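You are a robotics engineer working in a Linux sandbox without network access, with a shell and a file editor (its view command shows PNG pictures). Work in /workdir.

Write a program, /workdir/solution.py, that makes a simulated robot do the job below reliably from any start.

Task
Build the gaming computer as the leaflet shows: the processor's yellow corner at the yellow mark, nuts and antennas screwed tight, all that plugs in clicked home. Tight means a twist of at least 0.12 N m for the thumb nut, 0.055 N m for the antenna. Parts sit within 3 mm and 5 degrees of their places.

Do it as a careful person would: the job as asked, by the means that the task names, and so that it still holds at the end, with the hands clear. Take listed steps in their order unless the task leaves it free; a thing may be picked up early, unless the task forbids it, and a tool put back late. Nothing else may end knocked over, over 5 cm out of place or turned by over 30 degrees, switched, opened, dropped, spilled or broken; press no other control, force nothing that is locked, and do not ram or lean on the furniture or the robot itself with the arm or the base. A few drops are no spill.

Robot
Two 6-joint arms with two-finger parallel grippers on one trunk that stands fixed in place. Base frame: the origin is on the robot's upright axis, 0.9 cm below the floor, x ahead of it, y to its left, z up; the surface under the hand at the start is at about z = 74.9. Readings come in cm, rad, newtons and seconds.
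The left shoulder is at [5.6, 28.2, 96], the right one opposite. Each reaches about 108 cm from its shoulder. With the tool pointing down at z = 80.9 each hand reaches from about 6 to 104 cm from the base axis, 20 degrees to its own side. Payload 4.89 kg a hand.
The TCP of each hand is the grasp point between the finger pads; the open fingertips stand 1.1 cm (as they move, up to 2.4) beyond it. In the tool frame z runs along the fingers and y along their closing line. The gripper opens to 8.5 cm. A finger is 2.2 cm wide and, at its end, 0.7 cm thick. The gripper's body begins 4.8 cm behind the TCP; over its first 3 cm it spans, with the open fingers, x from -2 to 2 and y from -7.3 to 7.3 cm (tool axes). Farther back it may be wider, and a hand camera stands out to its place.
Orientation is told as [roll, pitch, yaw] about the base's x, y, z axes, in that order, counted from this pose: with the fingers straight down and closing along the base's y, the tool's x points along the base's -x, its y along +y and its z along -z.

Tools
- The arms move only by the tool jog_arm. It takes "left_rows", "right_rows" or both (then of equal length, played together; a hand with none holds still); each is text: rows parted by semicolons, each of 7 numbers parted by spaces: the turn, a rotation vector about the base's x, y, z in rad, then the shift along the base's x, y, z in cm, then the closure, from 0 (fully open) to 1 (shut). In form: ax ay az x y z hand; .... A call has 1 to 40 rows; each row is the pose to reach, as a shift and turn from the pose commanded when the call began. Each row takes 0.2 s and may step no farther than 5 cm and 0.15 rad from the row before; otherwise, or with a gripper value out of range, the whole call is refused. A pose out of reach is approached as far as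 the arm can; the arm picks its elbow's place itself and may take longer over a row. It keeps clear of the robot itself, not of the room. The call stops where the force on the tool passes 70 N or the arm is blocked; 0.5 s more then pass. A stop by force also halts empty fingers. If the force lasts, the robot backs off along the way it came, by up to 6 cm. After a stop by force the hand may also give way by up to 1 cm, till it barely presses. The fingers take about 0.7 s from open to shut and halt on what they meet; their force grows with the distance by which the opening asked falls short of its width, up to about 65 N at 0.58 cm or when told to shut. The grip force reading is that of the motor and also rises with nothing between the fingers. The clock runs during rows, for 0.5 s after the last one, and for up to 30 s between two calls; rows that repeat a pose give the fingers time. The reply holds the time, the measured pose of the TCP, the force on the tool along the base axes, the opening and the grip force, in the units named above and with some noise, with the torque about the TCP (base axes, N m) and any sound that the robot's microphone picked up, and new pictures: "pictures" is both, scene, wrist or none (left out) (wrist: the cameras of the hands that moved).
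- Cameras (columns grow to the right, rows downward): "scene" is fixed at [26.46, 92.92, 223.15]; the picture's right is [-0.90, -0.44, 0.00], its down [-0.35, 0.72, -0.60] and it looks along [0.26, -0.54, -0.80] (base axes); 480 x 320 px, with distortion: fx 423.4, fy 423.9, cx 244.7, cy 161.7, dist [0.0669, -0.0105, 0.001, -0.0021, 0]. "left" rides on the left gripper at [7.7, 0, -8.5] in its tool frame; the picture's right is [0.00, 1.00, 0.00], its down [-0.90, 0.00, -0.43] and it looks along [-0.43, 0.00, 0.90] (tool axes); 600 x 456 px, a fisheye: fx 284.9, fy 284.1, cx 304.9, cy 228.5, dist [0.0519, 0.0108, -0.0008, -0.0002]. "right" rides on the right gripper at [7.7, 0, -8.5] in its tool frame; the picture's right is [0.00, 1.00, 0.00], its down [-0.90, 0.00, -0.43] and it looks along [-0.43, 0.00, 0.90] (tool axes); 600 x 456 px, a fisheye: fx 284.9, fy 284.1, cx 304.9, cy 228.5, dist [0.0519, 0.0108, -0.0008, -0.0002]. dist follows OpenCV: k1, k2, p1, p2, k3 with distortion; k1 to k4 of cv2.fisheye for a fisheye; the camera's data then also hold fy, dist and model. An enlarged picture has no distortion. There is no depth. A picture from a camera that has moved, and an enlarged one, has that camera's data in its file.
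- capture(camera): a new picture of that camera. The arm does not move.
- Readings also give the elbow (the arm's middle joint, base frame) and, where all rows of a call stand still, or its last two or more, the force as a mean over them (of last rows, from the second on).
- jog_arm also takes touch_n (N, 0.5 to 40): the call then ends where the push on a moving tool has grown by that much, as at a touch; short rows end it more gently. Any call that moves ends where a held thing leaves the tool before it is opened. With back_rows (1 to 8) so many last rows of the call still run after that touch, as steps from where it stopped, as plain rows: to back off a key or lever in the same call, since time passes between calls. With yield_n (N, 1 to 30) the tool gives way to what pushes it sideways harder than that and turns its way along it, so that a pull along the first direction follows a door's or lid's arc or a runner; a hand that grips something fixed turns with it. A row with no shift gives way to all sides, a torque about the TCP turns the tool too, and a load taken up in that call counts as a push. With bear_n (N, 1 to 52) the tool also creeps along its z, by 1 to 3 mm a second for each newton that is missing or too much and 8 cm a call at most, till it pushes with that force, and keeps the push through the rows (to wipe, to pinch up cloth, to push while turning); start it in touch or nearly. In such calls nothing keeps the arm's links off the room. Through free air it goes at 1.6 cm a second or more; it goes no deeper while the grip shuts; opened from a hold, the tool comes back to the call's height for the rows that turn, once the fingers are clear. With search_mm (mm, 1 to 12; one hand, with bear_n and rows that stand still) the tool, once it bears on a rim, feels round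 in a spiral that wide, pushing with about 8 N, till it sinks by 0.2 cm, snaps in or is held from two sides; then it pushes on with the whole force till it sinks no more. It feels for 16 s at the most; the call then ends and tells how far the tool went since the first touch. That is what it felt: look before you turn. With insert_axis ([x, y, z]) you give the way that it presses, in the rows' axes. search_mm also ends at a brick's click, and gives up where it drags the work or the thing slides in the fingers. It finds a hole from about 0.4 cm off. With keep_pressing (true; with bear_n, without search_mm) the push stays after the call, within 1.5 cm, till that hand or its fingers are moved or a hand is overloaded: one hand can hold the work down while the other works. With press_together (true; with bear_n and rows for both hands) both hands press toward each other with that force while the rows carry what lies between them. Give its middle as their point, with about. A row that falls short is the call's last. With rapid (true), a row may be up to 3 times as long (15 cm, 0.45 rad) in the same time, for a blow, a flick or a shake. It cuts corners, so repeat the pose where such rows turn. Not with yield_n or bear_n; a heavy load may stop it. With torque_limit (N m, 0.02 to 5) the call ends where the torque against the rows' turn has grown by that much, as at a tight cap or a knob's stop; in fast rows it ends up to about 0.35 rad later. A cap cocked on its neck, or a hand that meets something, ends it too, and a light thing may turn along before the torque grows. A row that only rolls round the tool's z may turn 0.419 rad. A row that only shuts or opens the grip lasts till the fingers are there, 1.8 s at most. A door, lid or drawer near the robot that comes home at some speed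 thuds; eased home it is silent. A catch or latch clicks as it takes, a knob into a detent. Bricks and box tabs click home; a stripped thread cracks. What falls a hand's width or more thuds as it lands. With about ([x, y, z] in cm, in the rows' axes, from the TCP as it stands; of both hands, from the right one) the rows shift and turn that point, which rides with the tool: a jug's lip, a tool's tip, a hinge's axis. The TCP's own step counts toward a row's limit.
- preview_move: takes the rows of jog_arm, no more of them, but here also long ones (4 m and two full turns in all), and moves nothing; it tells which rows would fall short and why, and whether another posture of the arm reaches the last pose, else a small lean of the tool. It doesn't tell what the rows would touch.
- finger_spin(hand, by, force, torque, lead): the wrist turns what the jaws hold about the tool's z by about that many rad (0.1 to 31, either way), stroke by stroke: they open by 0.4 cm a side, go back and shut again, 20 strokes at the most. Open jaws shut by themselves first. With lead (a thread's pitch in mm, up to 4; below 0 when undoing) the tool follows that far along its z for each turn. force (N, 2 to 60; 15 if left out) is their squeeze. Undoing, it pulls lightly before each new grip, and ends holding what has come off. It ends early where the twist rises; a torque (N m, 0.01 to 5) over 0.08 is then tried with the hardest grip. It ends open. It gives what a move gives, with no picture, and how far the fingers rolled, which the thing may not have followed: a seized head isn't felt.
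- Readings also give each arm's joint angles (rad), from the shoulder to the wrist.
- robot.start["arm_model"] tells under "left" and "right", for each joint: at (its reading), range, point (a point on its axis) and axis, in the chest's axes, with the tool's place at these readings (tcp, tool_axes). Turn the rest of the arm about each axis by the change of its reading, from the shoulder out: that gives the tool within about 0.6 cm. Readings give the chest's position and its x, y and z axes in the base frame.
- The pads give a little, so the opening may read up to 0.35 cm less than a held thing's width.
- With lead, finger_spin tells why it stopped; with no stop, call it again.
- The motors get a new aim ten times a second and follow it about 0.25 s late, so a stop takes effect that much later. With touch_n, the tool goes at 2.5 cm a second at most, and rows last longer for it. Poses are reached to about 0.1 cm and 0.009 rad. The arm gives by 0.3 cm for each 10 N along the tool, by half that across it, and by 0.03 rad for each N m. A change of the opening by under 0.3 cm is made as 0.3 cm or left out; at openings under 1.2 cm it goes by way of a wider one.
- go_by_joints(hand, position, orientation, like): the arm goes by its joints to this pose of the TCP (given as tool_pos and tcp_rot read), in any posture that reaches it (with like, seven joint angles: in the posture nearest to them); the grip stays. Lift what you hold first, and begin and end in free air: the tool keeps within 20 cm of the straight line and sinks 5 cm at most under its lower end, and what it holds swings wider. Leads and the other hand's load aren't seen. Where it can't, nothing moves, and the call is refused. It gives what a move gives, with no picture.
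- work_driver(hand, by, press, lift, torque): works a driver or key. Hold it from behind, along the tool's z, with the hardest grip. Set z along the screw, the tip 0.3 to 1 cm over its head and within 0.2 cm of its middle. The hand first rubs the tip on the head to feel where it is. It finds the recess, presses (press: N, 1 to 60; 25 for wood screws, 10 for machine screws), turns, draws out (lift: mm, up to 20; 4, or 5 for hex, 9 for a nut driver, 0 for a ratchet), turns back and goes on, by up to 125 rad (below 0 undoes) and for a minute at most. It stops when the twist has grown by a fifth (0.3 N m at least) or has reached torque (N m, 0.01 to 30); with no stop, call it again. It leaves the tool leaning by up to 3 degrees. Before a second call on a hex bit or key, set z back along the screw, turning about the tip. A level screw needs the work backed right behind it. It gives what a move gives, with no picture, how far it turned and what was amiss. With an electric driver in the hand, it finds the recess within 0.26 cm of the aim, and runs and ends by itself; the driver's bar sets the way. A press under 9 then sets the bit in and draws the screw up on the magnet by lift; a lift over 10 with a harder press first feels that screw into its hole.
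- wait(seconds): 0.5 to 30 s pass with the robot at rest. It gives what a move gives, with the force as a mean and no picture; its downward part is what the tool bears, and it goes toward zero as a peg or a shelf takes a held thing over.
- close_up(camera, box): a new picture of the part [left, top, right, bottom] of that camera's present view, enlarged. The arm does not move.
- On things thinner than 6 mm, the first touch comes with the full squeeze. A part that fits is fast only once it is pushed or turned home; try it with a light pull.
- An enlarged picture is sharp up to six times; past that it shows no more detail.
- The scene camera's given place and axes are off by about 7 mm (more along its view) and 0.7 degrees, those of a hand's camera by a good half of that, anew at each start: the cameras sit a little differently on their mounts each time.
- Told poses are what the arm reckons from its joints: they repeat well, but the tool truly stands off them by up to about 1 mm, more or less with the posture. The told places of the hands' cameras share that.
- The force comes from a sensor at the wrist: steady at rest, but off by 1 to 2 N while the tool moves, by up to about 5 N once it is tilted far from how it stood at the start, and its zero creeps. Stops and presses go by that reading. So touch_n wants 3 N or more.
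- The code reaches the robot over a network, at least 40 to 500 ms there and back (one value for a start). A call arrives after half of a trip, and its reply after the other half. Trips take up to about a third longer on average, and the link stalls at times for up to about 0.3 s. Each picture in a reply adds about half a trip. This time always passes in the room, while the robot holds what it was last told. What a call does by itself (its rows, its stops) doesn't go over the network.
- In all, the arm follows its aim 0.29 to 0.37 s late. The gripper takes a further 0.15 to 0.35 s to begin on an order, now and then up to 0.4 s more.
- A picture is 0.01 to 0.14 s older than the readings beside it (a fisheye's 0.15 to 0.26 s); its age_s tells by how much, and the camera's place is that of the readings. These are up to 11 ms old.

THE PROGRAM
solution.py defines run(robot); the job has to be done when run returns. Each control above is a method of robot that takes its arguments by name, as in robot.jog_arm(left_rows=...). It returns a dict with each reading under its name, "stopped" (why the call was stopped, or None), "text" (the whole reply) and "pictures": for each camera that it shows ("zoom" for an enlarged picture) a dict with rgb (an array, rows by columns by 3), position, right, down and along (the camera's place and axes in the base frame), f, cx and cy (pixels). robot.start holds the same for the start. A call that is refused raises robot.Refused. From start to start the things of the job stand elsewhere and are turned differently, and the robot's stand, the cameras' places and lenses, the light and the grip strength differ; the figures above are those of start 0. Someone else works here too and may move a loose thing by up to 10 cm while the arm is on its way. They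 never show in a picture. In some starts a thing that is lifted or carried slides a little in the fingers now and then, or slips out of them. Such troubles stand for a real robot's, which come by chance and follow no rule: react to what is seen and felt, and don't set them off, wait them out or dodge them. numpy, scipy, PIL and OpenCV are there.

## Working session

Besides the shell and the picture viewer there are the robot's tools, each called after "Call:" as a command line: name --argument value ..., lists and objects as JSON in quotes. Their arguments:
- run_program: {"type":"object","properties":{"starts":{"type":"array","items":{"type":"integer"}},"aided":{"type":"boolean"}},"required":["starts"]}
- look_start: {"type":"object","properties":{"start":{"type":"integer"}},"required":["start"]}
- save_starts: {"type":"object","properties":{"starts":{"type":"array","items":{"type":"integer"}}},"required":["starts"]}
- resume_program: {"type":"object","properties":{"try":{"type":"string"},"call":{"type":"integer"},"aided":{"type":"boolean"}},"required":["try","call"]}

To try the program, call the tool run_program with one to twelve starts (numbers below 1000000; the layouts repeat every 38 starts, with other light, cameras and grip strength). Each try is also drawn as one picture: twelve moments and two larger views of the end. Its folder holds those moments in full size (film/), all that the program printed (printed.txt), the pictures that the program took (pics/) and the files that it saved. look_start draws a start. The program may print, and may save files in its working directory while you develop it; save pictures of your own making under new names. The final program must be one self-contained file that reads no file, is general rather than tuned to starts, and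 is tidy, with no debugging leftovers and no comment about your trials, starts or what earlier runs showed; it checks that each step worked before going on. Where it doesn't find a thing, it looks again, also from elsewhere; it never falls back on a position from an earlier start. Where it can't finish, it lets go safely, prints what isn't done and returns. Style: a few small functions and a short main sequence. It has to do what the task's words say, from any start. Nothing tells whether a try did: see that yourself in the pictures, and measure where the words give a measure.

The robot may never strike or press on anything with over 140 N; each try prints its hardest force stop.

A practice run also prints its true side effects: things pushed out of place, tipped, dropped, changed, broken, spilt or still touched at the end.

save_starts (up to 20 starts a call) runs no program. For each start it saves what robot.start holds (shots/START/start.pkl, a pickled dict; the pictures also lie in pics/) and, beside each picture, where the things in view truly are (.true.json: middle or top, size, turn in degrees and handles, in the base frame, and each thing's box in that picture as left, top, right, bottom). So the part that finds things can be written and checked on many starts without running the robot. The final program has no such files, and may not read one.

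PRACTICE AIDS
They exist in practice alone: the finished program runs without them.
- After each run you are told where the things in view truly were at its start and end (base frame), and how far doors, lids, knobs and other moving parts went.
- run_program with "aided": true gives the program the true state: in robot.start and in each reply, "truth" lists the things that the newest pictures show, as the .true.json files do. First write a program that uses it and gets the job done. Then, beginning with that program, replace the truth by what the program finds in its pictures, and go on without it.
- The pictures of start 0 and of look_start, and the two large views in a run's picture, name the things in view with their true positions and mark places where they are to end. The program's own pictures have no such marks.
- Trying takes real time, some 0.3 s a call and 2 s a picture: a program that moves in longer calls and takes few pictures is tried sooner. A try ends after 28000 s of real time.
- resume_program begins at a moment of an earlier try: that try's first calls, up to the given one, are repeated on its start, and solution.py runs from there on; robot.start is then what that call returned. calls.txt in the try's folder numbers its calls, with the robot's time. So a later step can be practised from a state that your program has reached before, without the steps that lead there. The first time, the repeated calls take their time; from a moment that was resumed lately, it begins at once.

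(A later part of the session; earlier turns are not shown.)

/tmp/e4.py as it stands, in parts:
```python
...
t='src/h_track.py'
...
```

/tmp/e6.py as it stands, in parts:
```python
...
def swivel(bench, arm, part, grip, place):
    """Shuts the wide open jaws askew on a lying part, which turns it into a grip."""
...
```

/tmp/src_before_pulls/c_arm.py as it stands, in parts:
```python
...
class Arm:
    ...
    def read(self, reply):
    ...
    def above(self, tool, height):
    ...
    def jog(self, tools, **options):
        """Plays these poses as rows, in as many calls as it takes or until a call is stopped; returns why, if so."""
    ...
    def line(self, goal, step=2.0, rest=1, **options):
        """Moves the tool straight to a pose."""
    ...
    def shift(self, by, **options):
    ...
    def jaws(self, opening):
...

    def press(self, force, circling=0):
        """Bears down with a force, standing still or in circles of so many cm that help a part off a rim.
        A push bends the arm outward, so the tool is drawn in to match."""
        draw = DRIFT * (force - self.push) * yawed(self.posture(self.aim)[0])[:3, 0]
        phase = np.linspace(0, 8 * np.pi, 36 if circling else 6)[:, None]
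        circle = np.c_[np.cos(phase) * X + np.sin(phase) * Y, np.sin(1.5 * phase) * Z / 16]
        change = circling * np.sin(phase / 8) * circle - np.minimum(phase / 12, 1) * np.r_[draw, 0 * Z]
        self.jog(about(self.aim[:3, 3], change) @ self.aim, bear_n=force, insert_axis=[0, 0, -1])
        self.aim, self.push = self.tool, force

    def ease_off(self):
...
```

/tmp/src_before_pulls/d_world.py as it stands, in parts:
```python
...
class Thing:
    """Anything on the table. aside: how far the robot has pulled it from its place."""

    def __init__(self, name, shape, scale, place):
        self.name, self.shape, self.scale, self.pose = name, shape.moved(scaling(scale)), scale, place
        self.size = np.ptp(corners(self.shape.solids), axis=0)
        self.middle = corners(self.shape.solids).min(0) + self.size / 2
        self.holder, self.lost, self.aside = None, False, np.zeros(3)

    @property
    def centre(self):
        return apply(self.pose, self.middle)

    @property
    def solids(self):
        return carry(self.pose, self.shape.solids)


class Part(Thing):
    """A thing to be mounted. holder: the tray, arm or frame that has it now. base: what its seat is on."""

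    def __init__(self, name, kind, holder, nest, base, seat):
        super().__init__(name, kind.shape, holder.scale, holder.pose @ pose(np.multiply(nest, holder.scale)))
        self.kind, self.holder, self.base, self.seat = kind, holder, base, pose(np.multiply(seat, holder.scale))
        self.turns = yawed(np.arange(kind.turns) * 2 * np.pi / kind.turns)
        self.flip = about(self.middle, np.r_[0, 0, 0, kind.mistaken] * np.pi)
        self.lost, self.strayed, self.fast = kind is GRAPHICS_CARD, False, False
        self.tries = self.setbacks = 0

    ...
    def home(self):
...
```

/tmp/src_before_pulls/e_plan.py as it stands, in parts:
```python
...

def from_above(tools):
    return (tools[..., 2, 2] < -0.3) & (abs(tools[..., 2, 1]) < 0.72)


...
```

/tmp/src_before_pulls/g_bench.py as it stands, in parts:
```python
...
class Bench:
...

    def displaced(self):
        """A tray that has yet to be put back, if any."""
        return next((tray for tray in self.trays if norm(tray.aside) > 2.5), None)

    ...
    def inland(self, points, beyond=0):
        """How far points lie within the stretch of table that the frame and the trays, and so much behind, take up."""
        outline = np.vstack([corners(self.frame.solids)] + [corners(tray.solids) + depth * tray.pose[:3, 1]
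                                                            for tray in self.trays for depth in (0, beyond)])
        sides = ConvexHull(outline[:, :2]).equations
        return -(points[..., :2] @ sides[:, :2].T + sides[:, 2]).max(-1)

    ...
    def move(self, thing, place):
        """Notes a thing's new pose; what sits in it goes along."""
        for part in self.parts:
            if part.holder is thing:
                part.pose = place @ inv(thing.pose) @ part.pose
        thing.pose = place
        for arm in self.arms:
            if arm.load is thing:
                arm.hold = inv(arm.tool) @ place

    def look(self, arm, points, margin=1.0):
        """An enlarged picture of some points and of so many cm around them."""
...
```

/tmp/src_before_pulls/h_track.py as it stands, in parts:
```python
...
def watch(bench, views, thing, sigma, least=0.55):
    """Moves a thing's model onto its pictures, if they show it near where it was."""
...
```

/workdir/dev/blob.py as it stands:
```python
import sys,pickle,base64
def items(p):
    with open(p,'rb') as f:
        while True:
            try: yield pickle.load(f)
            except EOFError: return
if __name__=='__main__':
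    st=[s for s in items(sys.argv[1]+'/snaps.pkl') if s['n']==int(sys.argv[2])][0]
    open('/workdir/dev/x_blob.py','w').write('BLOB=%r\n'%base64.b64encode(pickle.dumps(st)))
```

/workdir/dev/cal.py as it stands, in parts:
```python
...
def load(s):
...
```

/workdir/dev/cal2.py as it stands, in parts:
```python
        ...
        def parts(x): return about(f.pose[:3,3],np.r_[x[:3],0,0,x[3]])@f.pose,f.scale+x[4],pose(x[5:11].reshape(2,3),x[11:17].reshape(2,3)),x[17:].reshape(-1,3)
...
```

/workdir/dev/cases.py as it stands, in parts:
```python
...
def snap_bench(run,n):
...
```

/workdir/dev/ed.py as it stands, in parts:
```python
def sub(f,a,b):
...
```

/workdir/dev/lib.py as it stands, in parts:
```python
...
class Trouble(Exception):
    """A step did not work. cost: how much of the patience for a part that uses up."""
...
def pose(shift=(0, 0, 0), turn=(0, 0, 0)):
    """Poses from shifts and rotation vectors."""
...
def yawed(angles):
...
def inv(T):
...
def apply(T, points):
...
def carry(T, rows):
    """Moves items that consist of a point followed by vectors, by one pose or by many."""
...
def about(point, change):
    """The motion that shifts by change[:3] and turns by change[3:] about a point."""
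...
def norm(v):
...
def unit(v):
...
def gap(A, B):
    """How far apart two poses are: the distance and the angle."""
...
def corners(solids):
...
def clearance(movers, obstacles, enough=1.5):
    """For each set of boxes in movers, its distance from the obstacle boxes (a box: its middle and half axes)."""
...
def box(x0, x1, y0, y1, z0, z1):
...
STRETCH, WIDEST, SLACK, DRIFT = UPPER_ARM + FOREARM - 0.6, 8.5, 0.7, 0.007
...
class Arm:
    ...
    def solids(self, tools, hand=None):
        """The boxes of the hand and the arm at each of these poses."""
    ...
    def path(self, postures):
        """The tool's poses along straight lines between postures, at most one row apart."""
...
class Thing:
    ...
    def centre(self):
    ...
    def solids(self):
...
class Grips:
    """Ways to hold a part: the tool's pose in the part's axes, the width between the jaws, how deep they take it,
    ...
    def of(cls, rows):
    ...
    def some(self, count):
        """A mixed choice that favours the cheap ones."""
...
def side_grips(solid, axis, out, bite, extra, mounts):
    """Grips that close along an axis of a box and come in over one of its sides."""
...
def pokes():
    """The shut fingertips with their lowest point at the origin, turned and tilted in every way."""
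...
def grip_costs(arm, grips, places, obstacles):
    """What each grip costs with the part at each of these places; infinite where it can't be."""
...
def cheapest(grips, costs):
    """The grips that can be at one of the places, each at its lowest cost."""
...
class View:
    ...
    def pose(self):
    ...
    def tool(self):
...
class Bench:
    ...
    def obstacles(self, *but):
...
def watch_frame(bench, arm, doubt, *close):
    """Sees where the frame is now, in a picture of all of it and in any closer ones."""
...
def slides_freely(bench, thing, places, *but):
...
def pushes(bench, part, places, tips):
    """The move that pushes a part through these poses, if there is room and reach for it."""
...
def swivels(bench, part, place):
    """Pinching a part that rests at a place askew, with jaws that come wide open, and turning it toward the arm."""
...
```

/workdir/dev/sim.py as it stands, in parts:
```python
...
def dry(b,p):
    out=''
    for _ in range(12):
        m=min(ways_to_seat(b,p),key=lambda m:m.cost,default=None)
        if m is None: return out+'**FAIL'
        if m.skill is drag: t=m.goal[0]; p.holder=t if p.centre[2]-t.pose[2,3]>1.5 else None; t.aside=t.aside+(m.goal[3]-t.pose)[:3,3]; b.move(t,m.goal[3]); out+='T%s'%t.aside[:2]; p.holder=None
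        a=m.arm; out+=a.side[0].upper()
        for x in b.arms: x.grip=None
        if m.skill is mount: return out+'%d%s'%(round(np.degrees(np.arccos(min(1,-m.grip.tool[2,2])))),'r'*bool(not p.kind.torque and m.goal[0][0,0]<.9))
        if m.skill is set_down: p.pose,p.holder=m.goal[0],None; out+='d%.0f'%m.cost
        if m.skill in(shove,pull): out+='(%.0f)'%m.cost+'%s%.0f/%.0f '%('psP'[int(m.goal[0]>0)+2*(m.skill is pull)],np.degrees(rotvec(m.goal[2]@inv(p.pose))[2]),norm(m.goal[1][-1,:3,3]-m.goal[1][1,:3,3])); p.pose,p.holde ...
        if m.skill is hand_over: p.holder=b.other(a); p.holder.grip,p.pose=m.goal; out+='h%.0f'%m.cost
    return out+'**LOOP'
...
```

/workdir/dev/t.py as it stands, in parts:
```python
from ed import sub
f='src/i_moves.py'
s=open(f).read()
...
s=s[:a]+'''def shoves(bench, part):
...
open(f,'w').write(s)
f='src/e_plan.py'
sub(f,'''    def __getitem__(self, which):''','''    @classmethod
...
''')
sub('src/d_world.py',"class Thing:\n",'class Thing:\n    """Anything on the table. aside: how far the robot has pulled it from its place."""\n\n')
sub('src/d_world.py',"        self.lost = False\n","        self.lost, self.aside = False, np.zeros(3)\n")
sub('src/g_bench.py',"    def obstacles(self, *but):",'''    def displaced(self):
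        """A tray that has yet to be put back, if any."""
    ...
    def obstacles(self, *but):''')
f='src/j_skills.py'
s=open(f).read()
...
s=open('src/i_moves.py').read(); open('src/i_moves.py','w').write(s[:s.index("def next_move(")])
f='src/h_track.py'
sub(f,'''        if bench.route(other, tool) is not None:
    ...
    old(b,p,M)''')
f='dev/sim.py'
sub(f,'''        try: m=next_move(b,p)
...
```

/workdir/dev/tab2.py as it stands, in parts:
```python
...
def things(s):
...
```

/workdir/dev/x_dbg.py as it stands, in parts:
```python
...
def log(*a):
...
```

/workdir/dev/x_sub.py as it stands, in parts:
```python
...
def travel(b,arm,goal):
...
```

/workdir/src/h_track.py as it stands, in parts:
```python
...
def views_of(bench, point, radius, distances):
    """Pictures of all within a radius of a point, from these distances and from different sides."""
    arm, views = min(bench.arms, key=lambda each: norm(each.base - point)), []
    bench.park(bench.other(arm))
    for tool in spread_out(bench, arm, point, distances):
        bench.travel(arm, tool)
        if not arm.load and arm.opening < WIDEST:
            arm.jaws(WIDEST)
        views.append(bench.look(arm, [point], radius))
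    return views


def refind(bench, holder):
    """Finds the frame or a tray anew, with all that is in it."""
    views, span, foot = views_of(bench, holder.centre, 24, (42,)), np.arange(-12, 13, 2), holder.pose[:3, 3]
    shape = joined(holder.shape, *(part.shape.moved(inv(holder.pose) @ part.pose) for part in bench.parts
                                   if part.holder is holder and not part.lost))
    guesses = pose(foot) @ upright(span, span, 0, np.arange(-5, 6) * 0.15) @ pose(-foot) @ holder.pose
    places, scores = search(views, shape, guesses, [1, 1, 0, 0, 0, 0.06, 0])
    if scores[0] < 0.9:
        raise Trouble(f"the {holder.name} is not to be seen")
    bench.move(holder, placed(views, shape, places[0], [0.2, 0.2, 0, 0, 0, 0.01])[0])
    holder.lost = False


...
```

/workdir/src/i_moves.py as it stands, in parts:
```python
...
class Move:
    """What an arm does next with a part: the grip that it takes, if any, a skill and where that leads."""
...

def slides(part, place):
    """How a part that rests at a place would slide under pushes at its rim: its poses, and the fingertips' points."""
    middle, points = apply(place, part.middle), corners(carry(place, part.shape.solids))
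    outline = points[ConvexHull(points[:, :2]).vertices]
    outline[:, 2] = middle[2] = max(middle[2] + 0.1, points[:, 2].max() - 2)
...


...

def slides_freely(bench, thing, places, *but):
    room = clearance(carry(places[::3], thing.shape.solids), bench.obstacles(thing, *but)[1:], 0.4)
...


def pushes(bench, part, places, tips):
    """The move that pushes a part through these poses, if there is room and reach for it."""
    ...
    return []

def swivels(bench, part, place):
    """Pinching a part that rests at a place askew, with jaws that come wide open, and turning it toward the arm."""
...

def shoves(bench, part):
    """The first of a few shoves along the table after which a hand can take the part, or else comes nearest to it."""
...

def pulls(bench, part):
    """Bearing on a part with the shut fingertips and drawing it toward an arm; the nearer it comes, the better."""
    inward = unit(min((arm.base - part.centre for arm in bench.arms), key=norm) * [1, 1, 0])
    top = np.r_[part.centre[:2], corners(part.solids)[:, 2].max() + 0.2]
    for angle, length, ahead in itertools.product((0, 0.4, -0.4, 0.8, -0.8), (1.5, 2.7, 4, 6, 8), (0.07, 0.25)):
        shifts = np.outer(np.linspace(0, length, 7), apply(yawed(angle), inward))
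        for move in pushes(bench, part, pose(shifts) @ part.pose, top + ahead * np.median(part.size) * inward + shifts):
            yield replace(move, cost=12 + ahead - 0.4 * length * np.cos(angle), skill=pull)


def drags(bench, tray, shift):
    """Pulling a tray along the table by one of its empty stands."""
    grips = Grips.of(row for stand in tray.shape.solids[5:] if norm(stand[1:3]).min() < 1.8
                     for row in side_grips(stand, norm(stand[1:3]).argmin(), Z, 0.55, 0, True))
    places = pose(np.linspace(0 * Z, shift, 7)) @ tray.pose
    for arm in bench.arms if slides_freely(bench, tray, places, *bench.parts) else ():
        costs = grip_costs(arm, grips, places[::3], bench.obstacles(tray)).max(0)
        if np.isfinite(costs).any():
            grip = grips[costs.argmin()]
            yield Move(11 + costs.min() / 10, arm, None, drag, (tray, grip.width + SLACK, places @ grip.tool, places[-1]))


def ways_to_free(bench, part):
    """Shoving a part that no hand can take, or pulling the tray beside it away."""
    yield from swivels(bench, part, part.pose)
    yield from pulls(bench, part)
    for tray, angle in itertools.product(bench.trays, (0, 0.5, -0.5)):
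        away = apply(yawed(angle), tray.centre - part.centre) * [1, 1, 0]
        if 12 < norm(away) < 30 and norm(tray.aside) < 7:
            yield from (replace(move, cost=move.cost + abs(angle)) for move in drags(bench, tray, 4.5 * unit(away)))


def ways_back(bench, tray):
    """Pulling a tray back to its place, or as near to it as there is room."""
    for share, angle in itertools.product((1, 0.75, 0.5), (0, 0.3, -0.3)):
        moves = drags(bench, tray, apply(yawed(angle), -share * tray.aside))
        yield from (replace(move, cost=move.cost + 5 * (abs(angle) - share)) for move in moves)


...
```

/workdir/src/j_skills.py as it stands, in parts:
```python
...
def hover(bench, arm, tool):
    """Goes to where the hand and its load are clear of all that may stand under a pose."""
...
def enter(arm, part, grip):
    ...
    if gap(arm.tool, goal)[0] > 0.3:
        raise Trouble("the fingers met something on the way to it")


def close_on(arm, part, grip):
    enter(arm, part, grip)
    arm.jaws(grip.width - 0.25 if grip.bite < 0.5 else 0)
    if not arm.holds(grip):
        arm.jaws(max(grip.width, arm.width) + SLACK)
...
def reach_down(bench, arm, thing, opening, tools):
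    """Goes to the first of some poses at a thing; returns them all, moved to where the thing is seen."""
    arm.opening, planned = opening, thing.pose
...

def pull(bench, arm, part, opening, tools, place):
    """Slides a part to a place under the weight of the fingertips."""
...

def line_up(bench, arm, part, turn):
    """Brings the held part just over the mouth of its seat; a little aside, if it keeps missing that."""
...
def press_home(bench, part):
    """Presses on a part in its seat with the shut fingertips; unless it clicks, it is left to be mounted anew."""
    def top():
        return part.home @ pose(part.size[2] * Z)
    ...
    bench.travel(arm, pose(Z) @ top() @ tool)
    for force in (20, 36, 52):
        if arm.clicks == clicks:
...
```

View /workdir/dev/m.png

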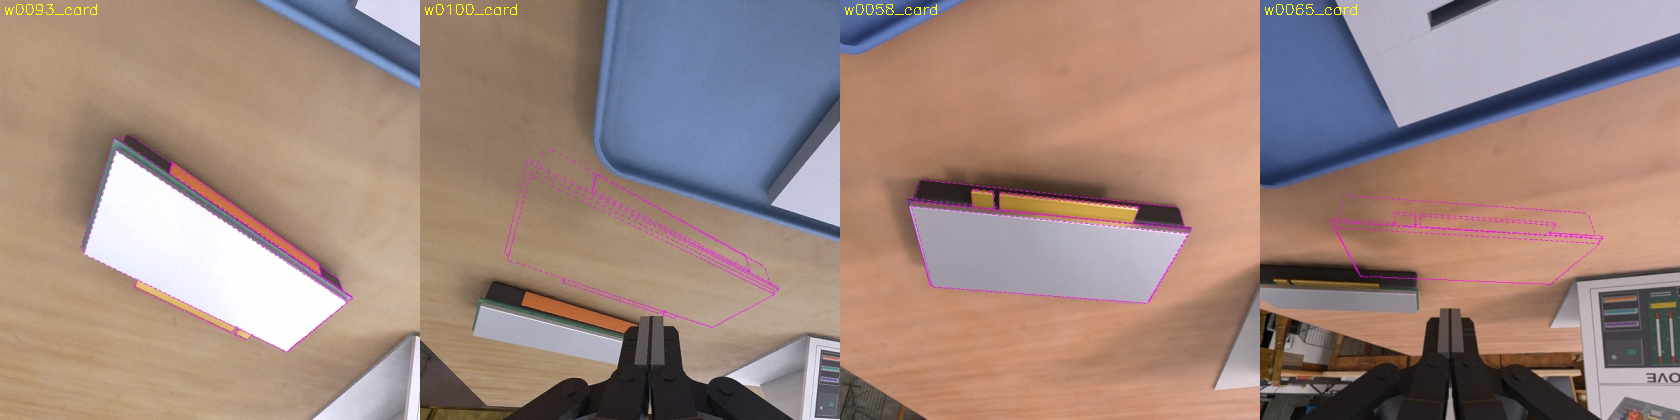

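```bash
cd /workdir && cat dev/cases.py; cat > dev/sw.py <<'E'
from cases import *
import re
np.set_printoptions(precision=1,suppress=True)
def snaps(run):
    out=[]
    with open(run+'/snaps.pkl','rb') as f:
        try:
            while 1: out.append(pickle.load(f))
        except EOFError: return out
for run in sys.argv[1:]:
    S={s['n']:s for s in snaps(run)}; n=0; o=[]
    for l in open(run+'/log.txt'):
        if l.startswith('snap'): n=int(l.split()[1])
        if l.startswith('====='): card='graphics' in l
        if l.startswith('plan') and card and 'mount' not in l and not S[n]['parts'][11][0]:
            T=S[n]['poses'][15]; c=apply(T,[0,-.7,3.3]); r=(c-[6,-42,0])[:2]; a=np.degrees(np.arcsin(abs(T[:2,0]@unit(r))))
            o.append('[r%.1f a%.0f]'%(norm(r),a)+l.split()[1][0]+'-'+l.split()[2][:5]+l.split()[3])
    print(run[-7:],*o)
E
python dev/sw.py runs/025_start*
```

```text
import sys,os,glob,json,pickle,types
sys.path.insert(0,'/workdir/dev')
from lib import *
from blob import items
np.set_printoptions(precision=3,suppress=True,linewidth=200)
ARM=types.SimpleNamespace(lens=np.eye(4))
@functools.lru_cache(None)
def files(run):
    ns=[int(l.split()[0]) for l in open(run+'/calls.txt') if 'close_up' in l]; fs=sorted(glob.glob(run+'/pics/*zoom.png'),key=lambda f:int(f.split('/')[-1].split('_')[0]))
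    return dict(zip(ns[::-1],fs[::-1])) if 'resum' in run else dict(zip(ns,fs))
def view_of(run,v):
    n,P,f,m,bl=v; fs=[files(run)[n]]
    V=View(dict(rgb=np.ascontiguousarray(cv2.imread(fs[0])[...,::-1]),f=f,cx=m[0],cy=m[1],right=P[:3,0],down=P[:3,1],along=P[:3,2],position=P[:3,3]),ARM,bl.astype(float)); V.n=n; return V
def bench_at(c):
    b=Bench.__new__(Bench); k=c['k']; P=c['poses']; b.arms=[]
    b.things=[Thing('frame',FRAME,k,P[0]),Thing('leaflet',LEAFLET,1,P[1]),Thing('left tray',LEFT_TRAY,k,P[2]),Thing('right tray',RIGHT_TRAY,k,P[3])]; b.frame=b.things[0]; b.trays=b.things[2:]
    b.parts=parts_in(dict(left=b.things[2],right=b.things[3]),b.frame); b.things+=b.parts
    for p,T in zip(b.parts,P[4:]):
        p.pose=T
        if p.offset[0]<.5 and p.offset[1]<.7: p.holder=b.frame; p.fast=True
    return b
def cases(run,name=''):
    return [c for c in items(run+'/cases.pkl') if name in c['name']]

@functools.lru_cache(None)
def lens_of(run): return next(items(run+'/snaps.pkl'))['lens']
@functools.lru_cache(None)
def sides(run):
    S={}
    for l in open(run+'/log.txt'):
        w=l.split()
        if w[0].isdigit() and w[1].endswith('s'): S[int(w[0])]=w[2]
    return S
def view_at(run,n):
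    j=json.load(open(files(run)[n][:-3]+'json')); S=sides(run); sd=S[max(k for k in S if k<n)]
    return view_of(run,(n,camera_pose(j)@lens_of(run)[sd=='r'],j['f'],(j['cx'],j['cy']),carry(camera_pose(j)@inv(from_axes(Y,[-.9,0,-.43],[-.43,0,.9],[7.7,0,-8.5])),gripper(8.5))))

def snap_bench(run,n):
    st=[s for s in items(run+'/snaps.pkl') if s['n']<=n][-1]; b=bench_at(st)
    for v in st['start']['pictures'].values(): v['rgb']=np.zeros(v['rgb'],np.uint8)
    b.robot=types.SimpleNamespace(start=st['start']); b.arms=[Arm(b.robot,'left'),Arm(b.robot,'right')]
    for p,(d,l,sy,h) in zip(b.parts,st['parts']): p.fast,p.lost,p.strayed,p.holder=d,l,sy,None if h is None else b.things[h]
    for a,l,o,m in zip(b.arms,st['lens'],st['op'],st['aim']): a.lens,a.opening,a.aim,a.tool,a.width=l,o,m,m,o
    return b
_start1 [r97.2 a2]r-pull11.5 [r96.1 a2]r-pull10.4 [r93.9 a3]r-shove5.2 [r93.9 a7]r-shove3.9 [r93.0 a38]r-hand_8.6
start10 [r101.5 a3]r-pull11.0 [r98.8 a1]l-drag12.1 [r98.7 a1]r-pull10.4 [r94.6 a5]l-drag12.1 [r94.6 a5]r-shove3.9 [r94.6 a34]r-hand_6.0
start17 [r103.5 a14]r-drag11.9 [r103.5 a14]r-pull10.4 [r105.4 a10]r-pull9.8 [r100.0 a13]r-shove8.6 [r101.5 a38]r-hand_7.3
start19 [r101.2 a16]r-pull11.7 [r100.2 a15]l-drag11.8 [r100.2 a15]r-shove5.9 [r102.0 a26]r-shove3.8 [r104.6 a47]r-hand_6.6
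start23 [r100.0 a9]r-drag11.9 [r100.0 a9]r-pull10.4 [r95.9 a7]l-hand_7.6
_start4 [r102.5 a17]r-drag11.9 [r102.5 a17]r-pull9.9 [r97.1 a15]r-shove3.8 [r98.7 a28]r-hand_7.0
start42 [r102.5 a17]r-pull11.7 [r101.5 a16]r-drag11.9 [r101.5 a16]r-pull10.5 [r97.5 a16]r-drag11.9 [r97.5 a16]r-shove3.5 [r98.9 a49]r-hand_6.5
start44 [r106.3 a3]r-drag11.9 [r106.6 a4]r-pull11.0 [r103.9 a2]r-drag11.9 [r103.9 a2]r-pull10.4
start45 [r100.4 a10]r-pull11.7 [r99.4 a10]l-drag12.6 [r99.3 a10]r-shove8.3 [r101.6 a20]r-pull9.9 [r107.3 a18]r-pull9.1 [r100.0 a21]r-pull10.5 [r96.2 a27]r-hand_6.6
start48 [r101.9 a3]r-pull11.0 [r99.2 a5]l-drag12.1 [r99.1 a5]r-pull10.4 [r95.1 a15]l-drag12.6 [r95.2 a15]r-shove5.2 [r98.5 a41]r-hand_6.2
start55 [r103.6 a14]r-drag11.9 [r103.6 a14]r-pull10.4 [r99.5 a17]r-pull11.7 [r98.4 a17]r-drag11.9 [r98.5 a17]r-shove8.7 [r99.4 a52]r-hand_6.3
_start6 [r106.4 a6]r-drag11.9 [r106.7 a6]r-pull11.1 [r104.3 a5]r-drag11.9 [r104.3 a5]r-pull10.4
```

```bash
cd /workdir && cat > /tmp/c.py <<'E'
import sys; sys.path.insert(0,'dev')
from cases import *
import time
for run,n in (('025_start6',125),('025_start44',125),('025_start6',92)):
    b=snap_bench('runs/'+run,n); p=b.parts[11]; t0=time.time()
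    for q in b.parts[:11]: q.pose,q.holder=q.home,b.frame
    inward=unit((b.arms[1].base-p.centre)*[1,1,0]); top = np.r_[p.centre[:2], corners(p.solids)[:, 2].max() + 0.2]
    print(p.centre,[round(m.cost,1) for m in swivels(b,p,p.pose)],time.time()-t0)
    for ang in np.arange(-7,9)*np.pi/8:
        o=[]
        for L in (1.5,2.7,4,6,8):
            sh=np.outer(np.linspace(0,L,7),apply(yawed(ang),inward)); pl=pose(sh)@p.pose
            if not slides_freely(b,p,pl): o.append('x'); continue
            o.append('%d:%.1f'%(sum(len(pushes(b,p,pl,top+a*inward+sh)) for a in (.45,1.6)),min([m.cost for m in swivels(b,p,pl[-1])],default=np.inf)))
        print('%.1f'%ang,*o,end=' | ')
    print(time.time()-t0)
E
python /tmp/c.py
```

```text
[102.619 -14.756  74.694] [] 0.41281557083129883
-2.7 2:inf 2:inf 2:inf 1:inf 0:inf | -2.4 2:inf 2:inf 2:inf 2:inf 1:inf | -2.0 2:inf 2:inf 2:inf 2:inf 2:inf | -1.6 2:inf 2:inf 2:inf 2:9.4 2:9.9 | -1.2 x x x x x | -0.8 x x x x x | -0.4 x x x x x | 0.0 x x x x x | 0.4 x x x x x | 0.8 x x x x x | 1.2 x x x x x | 1.6 2:inf 2:inf 2:inf 2:inf x | 2.0 2:inf 2:inf 2:inf 2:inf 2:inf | 2.4 2:inf 2:inf 2:inf 2:inf 1:inf | 2.7 2:inf 2:inf 2:inf 1:inf 0:inf | 3.1 2:inf 2:inf 2:inf 1:inf 0:inf | 4.089404582977295
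[102.682 -16.476  74.576] [] 0.3919486999511719
-2.7 2:inf 2:inf 2:inf 2:inf 0:inf | -2.4 2:inf 2:inf 2:inf 2:inf 2:inf | -2.0 2:inf 2:inf 2:inf 2:inf 2:inf | -1.6 2:inf 2:inf 2:inf 2:11.5 2:6.2 | -1.2 x x x x x | -0.8 x x x x x | -0.4 x x x x x | 0.0 x x x x x | 0.4 x x x x x | 0.8 x x x x x | 1.2 x x x x x | 1.6 2:inf 2:inf 2:inf 2:inf 2:inf | 2.0 2:inf 2:inf 2:inf 2:inf 2:inf | 2.4 2:inf 2:inf 2:inf 2:inf 1:inf | 2.7 2:inf 2:inf 2:inf 2:inf 0:inf | 3.1 2:inf 2:inf 2:inf 1:inf 0:inf | 4.074223041534424
[105.153  -9.377  74.742] [] 0.38369131088256836
-2.7 2:inf 1:inf 0:inf 0:inf x | -2.4 2:inf 1:inf 0:inf 0:inf 0:inf | -2.0 2:inf 2:inf 1:inf 1:inf 0:inf | -1.6 2:inf 2:inf 2:inf 2:inf 2:inf | -1.2 2:inf 2:inf 2:inf 2:inf 2:8.3 | -0.8 2:inf 2:inf 2:9.5 x x | -0.4 2:inf 2:inf 2:inf x x | 0.0 2:inf 2:inf 2:inf x x | 0.4 2:inf 2:inf 2:inf x x | 0.8 2:inf 2:inf 2:inf 2:inf x | 1.2 2:inf 2:inf 2:inf 2:inf 2:inf | 1.6 2:inf 2:inf 2:inf 2:inf 2:inf | 2.0 2:inf 2:inf 1:inf 1:inf 0:inf | 2.4 2:inf 1:inf 0:inf 0:inf 0:inf | 2.7 2:inf 1:inf 0:inf 0:inf x | 3.1 1:inf 0:inf 0:inf x x | 5.625439882278442
```

```bash
cd /workdir && cat > /tmp/c.py <<'E'
import sys; sys.path.insert(0,'dev')
from cases import *
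b=snap_bench('runs/025_start23',200); t=b.trays[1]; t.aside=np.array([-3.7,-2.4,0])
grips = Grips.of(row for stand in t.shape.solids[5:] if norm(stand[1:3]).min() < 1.8 for row in side_grips(stand, norm(stand[1:3]).argmin(), Z, 0.55, 0, True))
for rep in (0,1):
  for sh in (1,.5):
    pl=pose(np.linspace(0*Z,-sh*t.aside,7))@t.pose
    print(slides_freely(b,t,pl,*b.parts),[(th.name,clearance(carry(pl[::3],t.shape.solids),th.solids,3)) for th in b.things[:3]],[np.isfinite(grip_costs(a,grips,pl[::3],b.obstacles(t))).sum(1) for a in b.arms])
  for q in b.parts[:11]: q.pose,q.holder=q.home,b.frame
E
python /tmp/c.py
```

```text
True [('frame', array([3.   , 2.79 , 2.003])), ('leaflet', array([3., 3., 3.])), ('left tray', array([3., 3., 3.]))] [array([22,  0,  0]), array([49,  3, 48])]
True [('frame', array([3.  , 3.  , 2.79])), ('leaflet', array([3., 3., 3.])), ('left tray', array([3., 3., 3.]))] [array([22,  0,  0]), array([49,  4,  3])]
True [('frame', array([3.   , 2.79 , 2.003])), ('leaflet', array([3., 3., 3.])), ('left tray', array([3., 3., 3.]))] [array([74, 62, 50]), array([177, 172, 204])]
True [('frame', array([3.  , 3.  , 2.79])), ('leaflet', array([3., 3., 3.])), ('left tray', array([3., 3., 3.]))] [array([74, 68, 62]), array([177, 191, 172])]
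```

```bash
cd /workdir && cat > /tmp/e.py <<'E'
import sys,re; sys.path.insert(0,'dev')
from ed import sub
def cut(f,a,b,new=''):
    s=open(f).read(); i=s.index(a); j=s.index(b,i); open(f,'w').write(s[:i]+new+s[j:])
f='src/i_moves.py'
cut(f,'def slides(part','def slides_freely')
cut(f,'def pushes(','def swivels')
cut(f,'def shoves(','def drags','''def pulls(bench, part):
    """Drawing a part along under the shut fingertips: to where it can be pinched, or else toward the nearer arm."""
    inward, obstacles = unit((bench.nearest(part.centre).base - part.centre) * [1, 1, 0]), bench.obstacles(part)
    rise = pose((corners(part.solids)[:, 2].max() + 0.3 - part.centre[2]) * Z)
    for arm, ahead in itertools.product(bench.arms, (0.05, 0.22)):
        tips = replace(pokes(), tool=pose(part.centre + ahead * np.median(part.size) * inward) @ pokes().tool)
        tips = cheapest(tips, grip_costs(arm, tips, np.eye(4)[None], obstacles)).some(40)
        for angle, length in itertools.product(np.arange(24) * np.pi / 12, (1.5, 2.7, 4, 6, 8)) if len(tips) else ():
            motion = pose(np.outer(np.linspace(0, length, 7), apply(yawed(angle), inward)))
            costs, places = grip_costs(arm, tips, motion[::3], obstacles).max(0), motion @ part.pose
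            if np.isfinite(costs).any() and slides_freely(bench, part, places):
                onward = [swivel.cost + 3 + 0.1 * length for swivel in swivels(bench, part, places[-1])]
                cost = min([13 - 0.4 * length * np.cos(angle), *onward]) + 2 * ahead
                yield Move(cost, arm, None, pull, (motion @ rise @ tips.tool[costs.argmin()], places[-1]))


''')
sub(f,'''"""Shoving a part that no hand can take, or pulling the tray beside it away."""''','''"""Turning or drawing a part that no hand can take, or pulling the tray beside it away."""''')
f='src/j_skills.py'
cut(f,'def pull(bench','def line_up','''def pull(bench, arm, part, tools, place):
    """Slides a part to a place under the fingertips, which bear on it lightly."""
    tools = reach_down(bench, arm, part, 0, tools)
    weight = 6 + min(part.setbacks, 5) + arm.force[2]
    try:
        arm.shift(-np.ptp(corners(part.solids)[:, 2]) / 2 * Z - 0.3 * Z, step=0.05, touch_n=3)
        touching = arm.tool
        arm.press(weight)
        if gap(arm.tool, touching)[0] > 0.5:
            raise Trouble("it gave way under the fingertips")
        arm.bear(tools[1:] @ inv(tools[0]) @ arm.aim, weight)
        part.pose = place
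    finally:
        arm.shift(1.5 * Z, step=0.5)
        arm.line(arm.above(arm.aim, 4))
    watch(bench, [bench.look(arm, corners(part.solids), 2)], part, [0.2, 0.2, 0.1, 0.02, 0.02, 0.03], least=0.35)
    part.lost = True


def shove(bench, arm, thing, opening, tools, place):
    """Slides a thing to a place, pinched between jaws that come open."""
    tools = reach_down(bench, arm, thing, opening, tools)
    arm.jaws(0)
    if not arm.jog(tools[1:], touch_n=15):
        bench.move(thing, place)
    arm.jaws(opening)
    arm.line(arm.above(arm.aim, 4))


def drag(bench, arm, part, tray, *how):
    """Pulls a tray away from a part, which may go along if it leans on it, or back to its place."""
    part.lost = not part.fast
    shove(bench, arm, tray, *how)


''')
sub(f,'''        raise Trouble("the fingers met something on the way to it")
    return tools
''','''        raise Trouble("the fingers met something on the way to it")
    thing.holder, thing.lost = None, True
    for tray in bench.trays:
        if clearance(thing.solids[None], tray.solids, 1)[0] < 1:
            tray.lost = tray.jostled = True
    return tools
''')
sub(f,'"""Goes to the first of some poses at a thing; returns them all, moved to where the thing is seen."""','"""Goes to the first of the poses by which a thing is to be slid; returns them, moved to where it is seen."""')
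sub('src/c_arm.py','''        self.jog(about(self.aim[:3, 3], change) @ self.aim, bear_n=force, insert_axis=[0, 0, -1])
        self.aim, self.push = self.tool, force
''','''        self.bear(about(self.aim[:3, 3], change) @ self.aim, force)
''')
sub('src/c_arm.py','''    def press(self, force''','''    def bear(self, tools, force):
        self.jog(tools, bear_n=force, insert_axis=[0, 0, -1])
        self.aim, self.push = self.tool, force

    def press(self, force''')
sub('src/d_world.py','self.holder, self.lost, self.aside = None, False, np.zeros(3)','self.holder, self.lost, self.jostled, self.aside = None, False, False, np.zeros(3)')
sub('src/d_world.py','aside: how far the robot has pulled it from its place.','aside: how far the robot itself has moved it from its place.')
sub('src/g_bench.py','''        thing.pose = place
''','''        thing.pose, thing.aside = place, thing.aside + thing.jostled * (place - thing.pose)[:3, 3]
''')
sub('src/g_bench.py','''    def displaced(self)''','''    def nearest(self, point):
        return min(self.arms, key=lambda arm: norm(arm.base - point))

    def displaced(self)''')
sub('src/g_bench.py','[corners(tray.solids) + depth * tray.pose[:3, 1]','[corners(tray.solids) - tray.aside + depth * tray.pose[:3, 1]')
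sub('src/h_track.py','min(bench.arms, key=lambda each: norm(each.base - point)), []','bench.nearest(point), []')
sub('src/h_track.py','    holder.lost = False\n','    holder.lost = holder.jostled = False\n')
sub('dev/sim.py',"if m.skill in(shove,pull):","if m.skill is pull: m.goal=(0,*m.goal)\n        if m.skill in(shove,pull):")
open('dev/ed.py','a').write('''def cut(f,a,b,new=''):
    s=open(f).read(); i=s.index(a); j=s.index(b,i); open(f,'w').write(s[:i]+new+s[j:])
''')
E
python /tmp/e.py; python dev/build.py dev/x_dbg.py
(ONLY=11 timeout 500 python dev/sim.py 1 4 6 7 10 > /tmp/o1 2>&1 &  ONLY=11 timeout 500 python dev/sim.py 13 17 19 22 23 > /tmp/o2 2>&1; wait); cat /tmp/o1 /tmp/o2
```

```text
1 ca:T[-4.31 -1.3 ]RR(9)P0/1 R(6)s23/0 Rh6L8(119s)
4 ca:T[-4.38  1.02]RR(7)P-0/5 R(4)s-23/0 Rh6L0(83s)
6 ca:T[-3.52 -2.8 ]RT[-7.04 -5.61]RR(12)P0/5 L(8)s23/0 Lh12Rh4L0(119s)
7 ca:R(11)s-37/0 Rh7L0(25s)
10 ca:T[-4.45 -0.64]RR(10)P0/7 T[-8.94 -0.27]RR(6)P0/3 Rh8L23(84s)
13 ca:R(4)s-18/0 Rh6L8(76s)
17 ca:T[-4.5  -0.08]RR(10)P0/5 R(6)s-23/0 Rh7L0(77s)
19 ca:T[-4.5   0.08]RR(7)P-0/3 R(3)s-14/0 Rh7L0(126s)
22 ca:R(7)P0/5 Lh6R0(31s)
23 ca:T[-3.78 -2.44]RR(8)P-0/7 Lh7R8(60s)
```

```bash
cd /workdir && cat > /tmp/e.py <<'E'
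import sys,re; sys.path.insert(0,'dev')
from ed import *
f='src/i_moves.py'
cut(f,'def pulls(','def drags','''def pulls(bench, part):
    """Drawing a part along under the shut fingertips: to where it can be pinched, or else toward the arm."""
    arm, obstacles = bench.nearest(part.centre), bench.obstacles(part)
    inward, rise = unit((arm.base - part.centre) * [1, 1, 0]), pose((part.top + 0.3 - part.centre[2]) * Z)
    tips = pokes(part.centre + np.outer((0.05, 0.22), np.median(part.size) * inward))
    tips = cheapest(tips, grip_costs(arm, tips, np.eye(4)[None], obstacles)).some(60)
    for angle, length in itertools.product(np.arange(24) * np.pi / 12, (1.5, 2.7, 4, 6, 8)) if len(tips) else ():
        motion = pose(np.outer(np.linspace(0, length, 7), apply(yawed(angle), inward)))
        costs, places = grip_costs(arm, tips, motion[::3], obstacles).max(0), motion @ part.pose
        if np.isfinite(costs).any() and slides_freely(bench, part, places):
            onward = [swivel.cost + 3 + 0.1 * length for swivel in swivels(bench, part, places[-1])]
            cost = min([13 - 0.4 * length * np.cos(angle), *onward]) + costs.min() / 30
            yield Move(cost, arm, None, pull, (motion @ rise @ tips.tool[costs.argmin()], places[-1]))


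''')
cut(f,'def ways_to_free','def ways_back','''def ways_to_free(bench, part):
    """Turning a part that no hand can take; else drawing it along, or pulling the tray beside it away."""
    moves = list(swivels(bench, part, part.pose))
    if part.setbacks or not any(move.cost < 7 for move in moves):
        moves += pulls(bench, part)
        for tray, angle in itertools.product(bench.trays, (0, 0.5, -0.5)):
            away = apply(yawed(angle), tray.centre - part.centre) * [1, 1, 0]
            if 12 < norm(away) < 30 and norm(tray.aside) < 7:
                moves += drags(bench, tray, 4.5 * unit(away), 11 + abs(angle))
    return moves


''')
sub(f,'def drags(bench, tray, shift):','def drags(bench, tray, shift, cost):')
sub(f,'yield Move(11 + costs.min() / 10, arm, None, drag, (tray, grip.width + SLACK, places @ grip.tool, places[-1]))','goal = tray, grip.width + SLACK, places @ grip.tool, places[-1]\n            yield Move(cost + costs.min() / 10, arm, None, drag, goal)')
sub(f,'''        moves = drags(bench, tray, apply(yawed(angle), -share * tray.aside))
        yield from (replace(move, cost=move.cost + 5 * (abs(angle) - share)) for move in moves)
''','''        yield from drags(bench, tray, apply(yawed(angle), -share * tray.aside), 5 * (abs(angle) - share))
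''')
sub(f,'one of its empty stands','one of its narrow stands')
cut('src/e_plan.py','@functools.lru_cache(None)\ndef pokes','def from_above','''def pokes(points):
    """The shut fingertips, turned and tilted in every way, with their lowest edge at one of these points; the
    first point is preferred."""
    ways = list(side_grips(box(0, 0, 0, 0, 1, 1), 0, Z, 1, 0, True))
    return Grips.of((pose(point) @ turn @ tool, width, bite, cost + 4 * rank, mounts)
                    for rank, point in enumerate(points) for turn in yawed(np.arange(12) * np.pi / 12)
                    for tool, width, bite, cost, mounts in ways)


''')
f='src/j_skills.py'
cut(f,'    def top():','    for force in (20, 36','''    tips = pokes([part.size[2] * Z])
    costs = {arm: grip_costs(arm, tips, part.home[None], bench.obstacles(part))[0] for arm in bench.arms}
    arm = min(costs, key=lambda each: costs[each].min())
    if np.isinf(costs[arm].min()):
        raise Trouble("no finger reaches its top")
    tool, clicks, arm.opening = tips.tool[costs[arm].argmin()], arm.clicks, 0
    hover(bench, arm, part.home @ tool)
    watch_frame(bench, arm, 0.2)
    bench.travel(arm, pose(Z) @ part.home @ tool)
''')
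sub(f,'arm.shift(-np.ptp(corners(part.solids)[:, 2]) / 2 * Z - 0.3 * Z, step=0.05, touch_n=3)','arm.shift((part.centre[2] - part.top - 0.3) * Z, step=0.06, touch_n=3)')
sub(f,'''        arm.shift(1.5 * Z, step=0.5)
        arm.line''','''        arm.shift(1.5 * Z, step=0.5, rest=2)
        arm.aim = arm.tool
        arm.line''')
sub(f,'corners(part.solids)[:, 2].max()','part.top')
sub('src/d_world.py','''

class Part(''','''
    @property
    def top(self):
        return corners(self.solids)[:, 2].max()


class Part(''')
E
python /tmp/e.py; cat > dev/x_cfg.py <<'E'
ALWAYS=['graphics card','first memory stick','second memory stick']
DROPS=[]
CAP=2200
E
python dev/build.py dev/x_dbg.py dev/x_sub.py dev/x_cfg.py; (ONLY=11 timeout 500 python dev/sim.py 6  > /tmp/o1 2>&1 &  ONLY=11 timeout 500 python dev/sim.py 17 > /tmp/o2 2>&1; wait); cat /tmp/o1 /tmp/o2
```

```text
6 ca:T[-3.52 -2.8 ]RT[-7.04 -5.61]RR(12)P0/5 L(8)s23/0 Lh12Rh4L0(46s)
17 ca:T[-4.5  -0.08]RR(10)P0/5 R(6)s-23/0 Rh7L0(32s)
```

```bash
cd /workdir && for s in 17 45; do awk '/===== second memory/,/GAVE UP/' runs/024_start$s/log.txt | grep "sharpen\|TROUBLE\|plan" | python -c "
import sys,re
for l in sys.stdin:
    if l.startswith('sharpen'): print('S%.2f'%max(float(x) for x in re.findall(r'/(-?[\d.]+)',l)),l[l.index('['):].strip())
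    else: print(l.strip())" | head -9; done; python dev/mont.py 4 400 runs/024_start17/s0138[ab]* runs/024_start17/s0142[ab]* $(ls runs/024_start45/s*stick.jpg | head -4); grep -n "STICK = " -A8 src/b_shapes.py
```

```text
plan right mount .2 z [-0. .13 -.99] w .62
TROUBLE 133 second memory stick it slipped out of the fingers
S0.53 [85.17 -22.65 75.07] up [.38 .01 .92] TRUE [.03 .35 -.37] tilt 55
S0.51 [85.14 -22.61 75.26] up [.58 0. .82] TRUE [.06 .31 -.56] tilt 55
S0.49 [85.68 -22.59 75.89] up [.6 -.04 .8] TRUE [-.48 .29 -1.19] tilt 55
S0.54 [85.58 -22.83 75.6] up [.59 -0. .8] TRUE [-.38 .53 -.9] tilt 55
S0.39 [83.86 -3.57 75.27] up [-.24 -.01 .97] TRUE [-.46 -17.13 .33] tilt 21
S0.39 [83.92 -19.93 77.24] up [.48 -0. .88] TRUE [-.52 -.77 -1.64] tilt 21
S0.56 [85.43 -22.72 74.21] up [1. -.01 -.05] TRUE [-.23 .42 .49] tilt 55
plan left mount .5 z [0. 0. -1.] w .66
TROUBLE 118 second memory stick it slipped out of the fingers
S0.57 [77.86 -4.99 75.93] up [.61 0. .79] TRUE [-.36 .79 -1.03] tilt 47
S0.59 [77.74 -4.49 75.96] up [-.66 -0. .75] TRUE [-.24 .29 -1.06] tilt 47
S0.41 [77.13 -5.27 76.59] up [.62 -.08 .78] TRUE [.37 1.07 -1.69] tilt 47
S0.62 [77.72 -4.83 76.02] up [.55 0. .84] TRUE [-.22 .63 -1.12] tilt 47
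S0.55 [77.62 -5. 76.52] up [.67 0. .74] TRUE [-.12 .8 -1.62] tilt 47
S0.62 [77.84 -5.01 76.14] up [.51 0. .86] TRUE [-.34 .81 -1.24] tilt 47
S0.40 [75.56 -6.35 75.92] up [-.21 0. .98] TRUE [1.94 2.15 -1.02] tilt 47
```

View /workdir/dev/m.png

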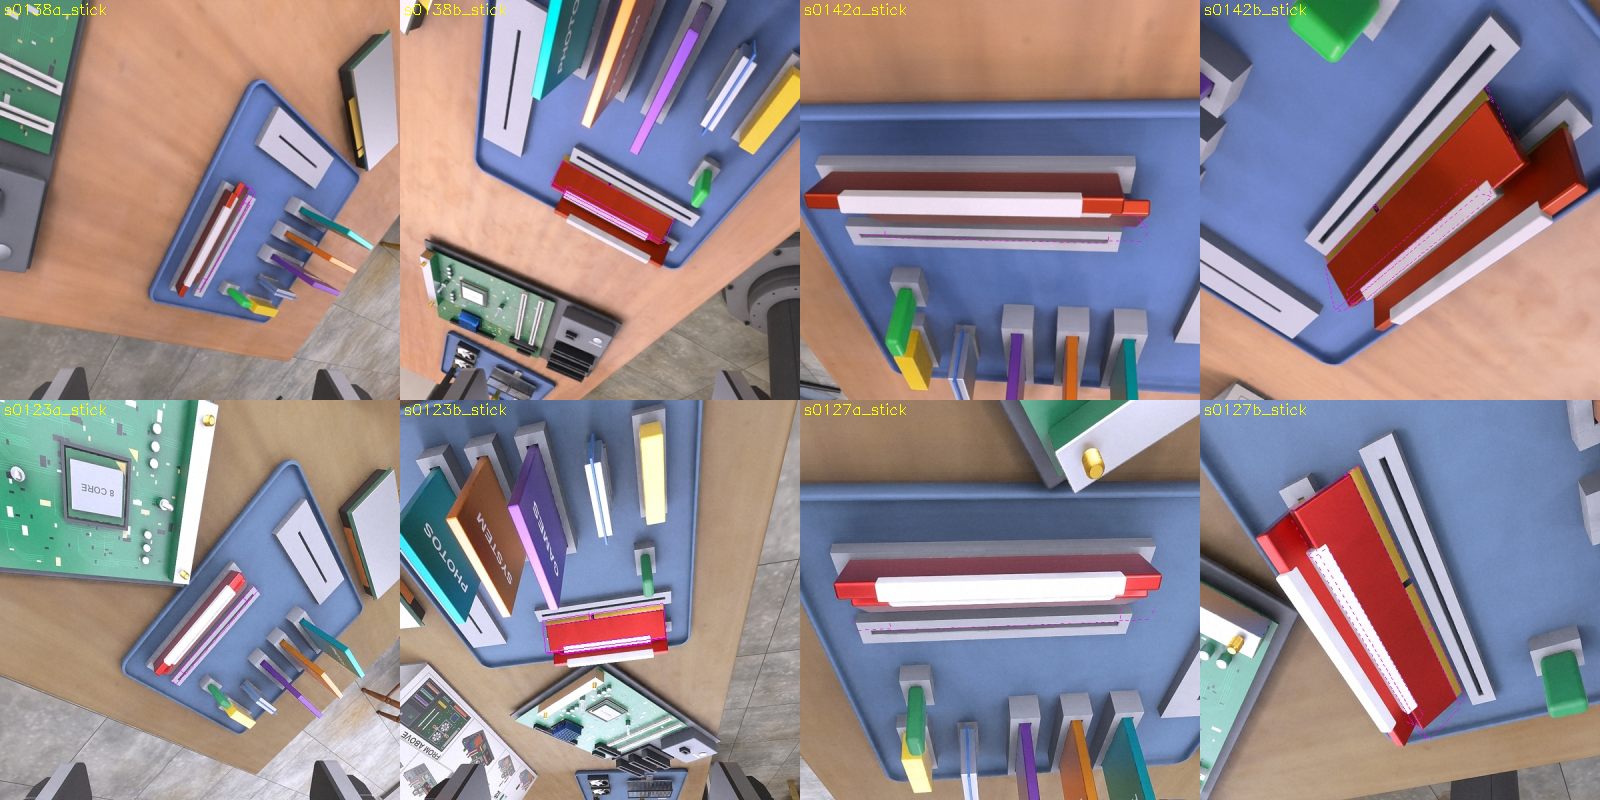

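```bash
cd /workdir && cat > dev/part.sh <<'E'
awk "/===== .*$2/{f=1;print;next} /=====/{f=0} f" runs/$1/log.txt | grep "sharpen\|TROUBLE\|plan\|DROP\|heard" | python -c "
import sys,re
for l in sys.stdin:
    if l.startswith('sharpen'): print('S%.2f'%max(float(x) for x in re.findall(r'/(-?[\d.]+)',l)),l[l.index('['):].strip())
    else: print(l.strip()[:130])" | head -${3:-12}
E
for s in 10 17; do sh dev/part.sh 024_start$s drive 9; done; python dev/mont.py 4 400 $(ls runs/024_start10/s*drive.jpg | head -4) $(ls runs/024_start17/s*drive.jpg | head -4)
```

```text
plan right mount .0 z [0. 0. -1.] w 7.16
DROP at 9 17
534 2183s r 4 [75.74 -12.03 104.56] F [-2.2 1. -.9] Mz -.03 w 8.25 .0 {'heard': 'thud'}
TROUBLE 534 orange drive it slipped out of the fingers
S0.46 [66.96 -20.62 76.28] up [-.55 -.84 0.] TRUE [17.44 -12.08 4.22] tilt 0
S0.49 [67.65 -21.72 75.71] up [-.34 -.94 0.] TRUE [16.75 -10.98 4.79] tilt 0
S0.25 [72.2 -21.23 81.11] up [.05 .32 .95] TRUE [12.2 -11.47 -.61] tilt 0
S0.43 [94.56 -11.28 79.63] up [-.17 -.85 -.51] TRUE [-10.16 -21.42 .87] tilt 0
S0.27 [96.48 -9.7 80.08] up [-.15 .67 .73] TRUE [-12.08 -23. .42] tilt 0
plan right mount .0 z [0. 0. -1.] w 6.55
DROP at 4 16
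TROUBLE 426 purple drive it slipped out of the fingers
S0.97 [88.37 -33.11 76.37] up [.73 .68 .01] TRUE [.13 .01 -.07] tilt 90
S1.21 [88.42 -33.24 76.3] up [.73 .69 -0.] TRUE [.08 .14 0.] tilt 90
plan right shove 12.7
S1.16 [88.04 -31.72 76.29] up [-.67 -.74 .04] TRUE [.06 .02 .01] tilt 87
plan right shove 25.0
S1.05 [87.82 -31.26 76.07] up [.47 .88 .07] TRUE [.08 .06 -.07] tilt 85
```

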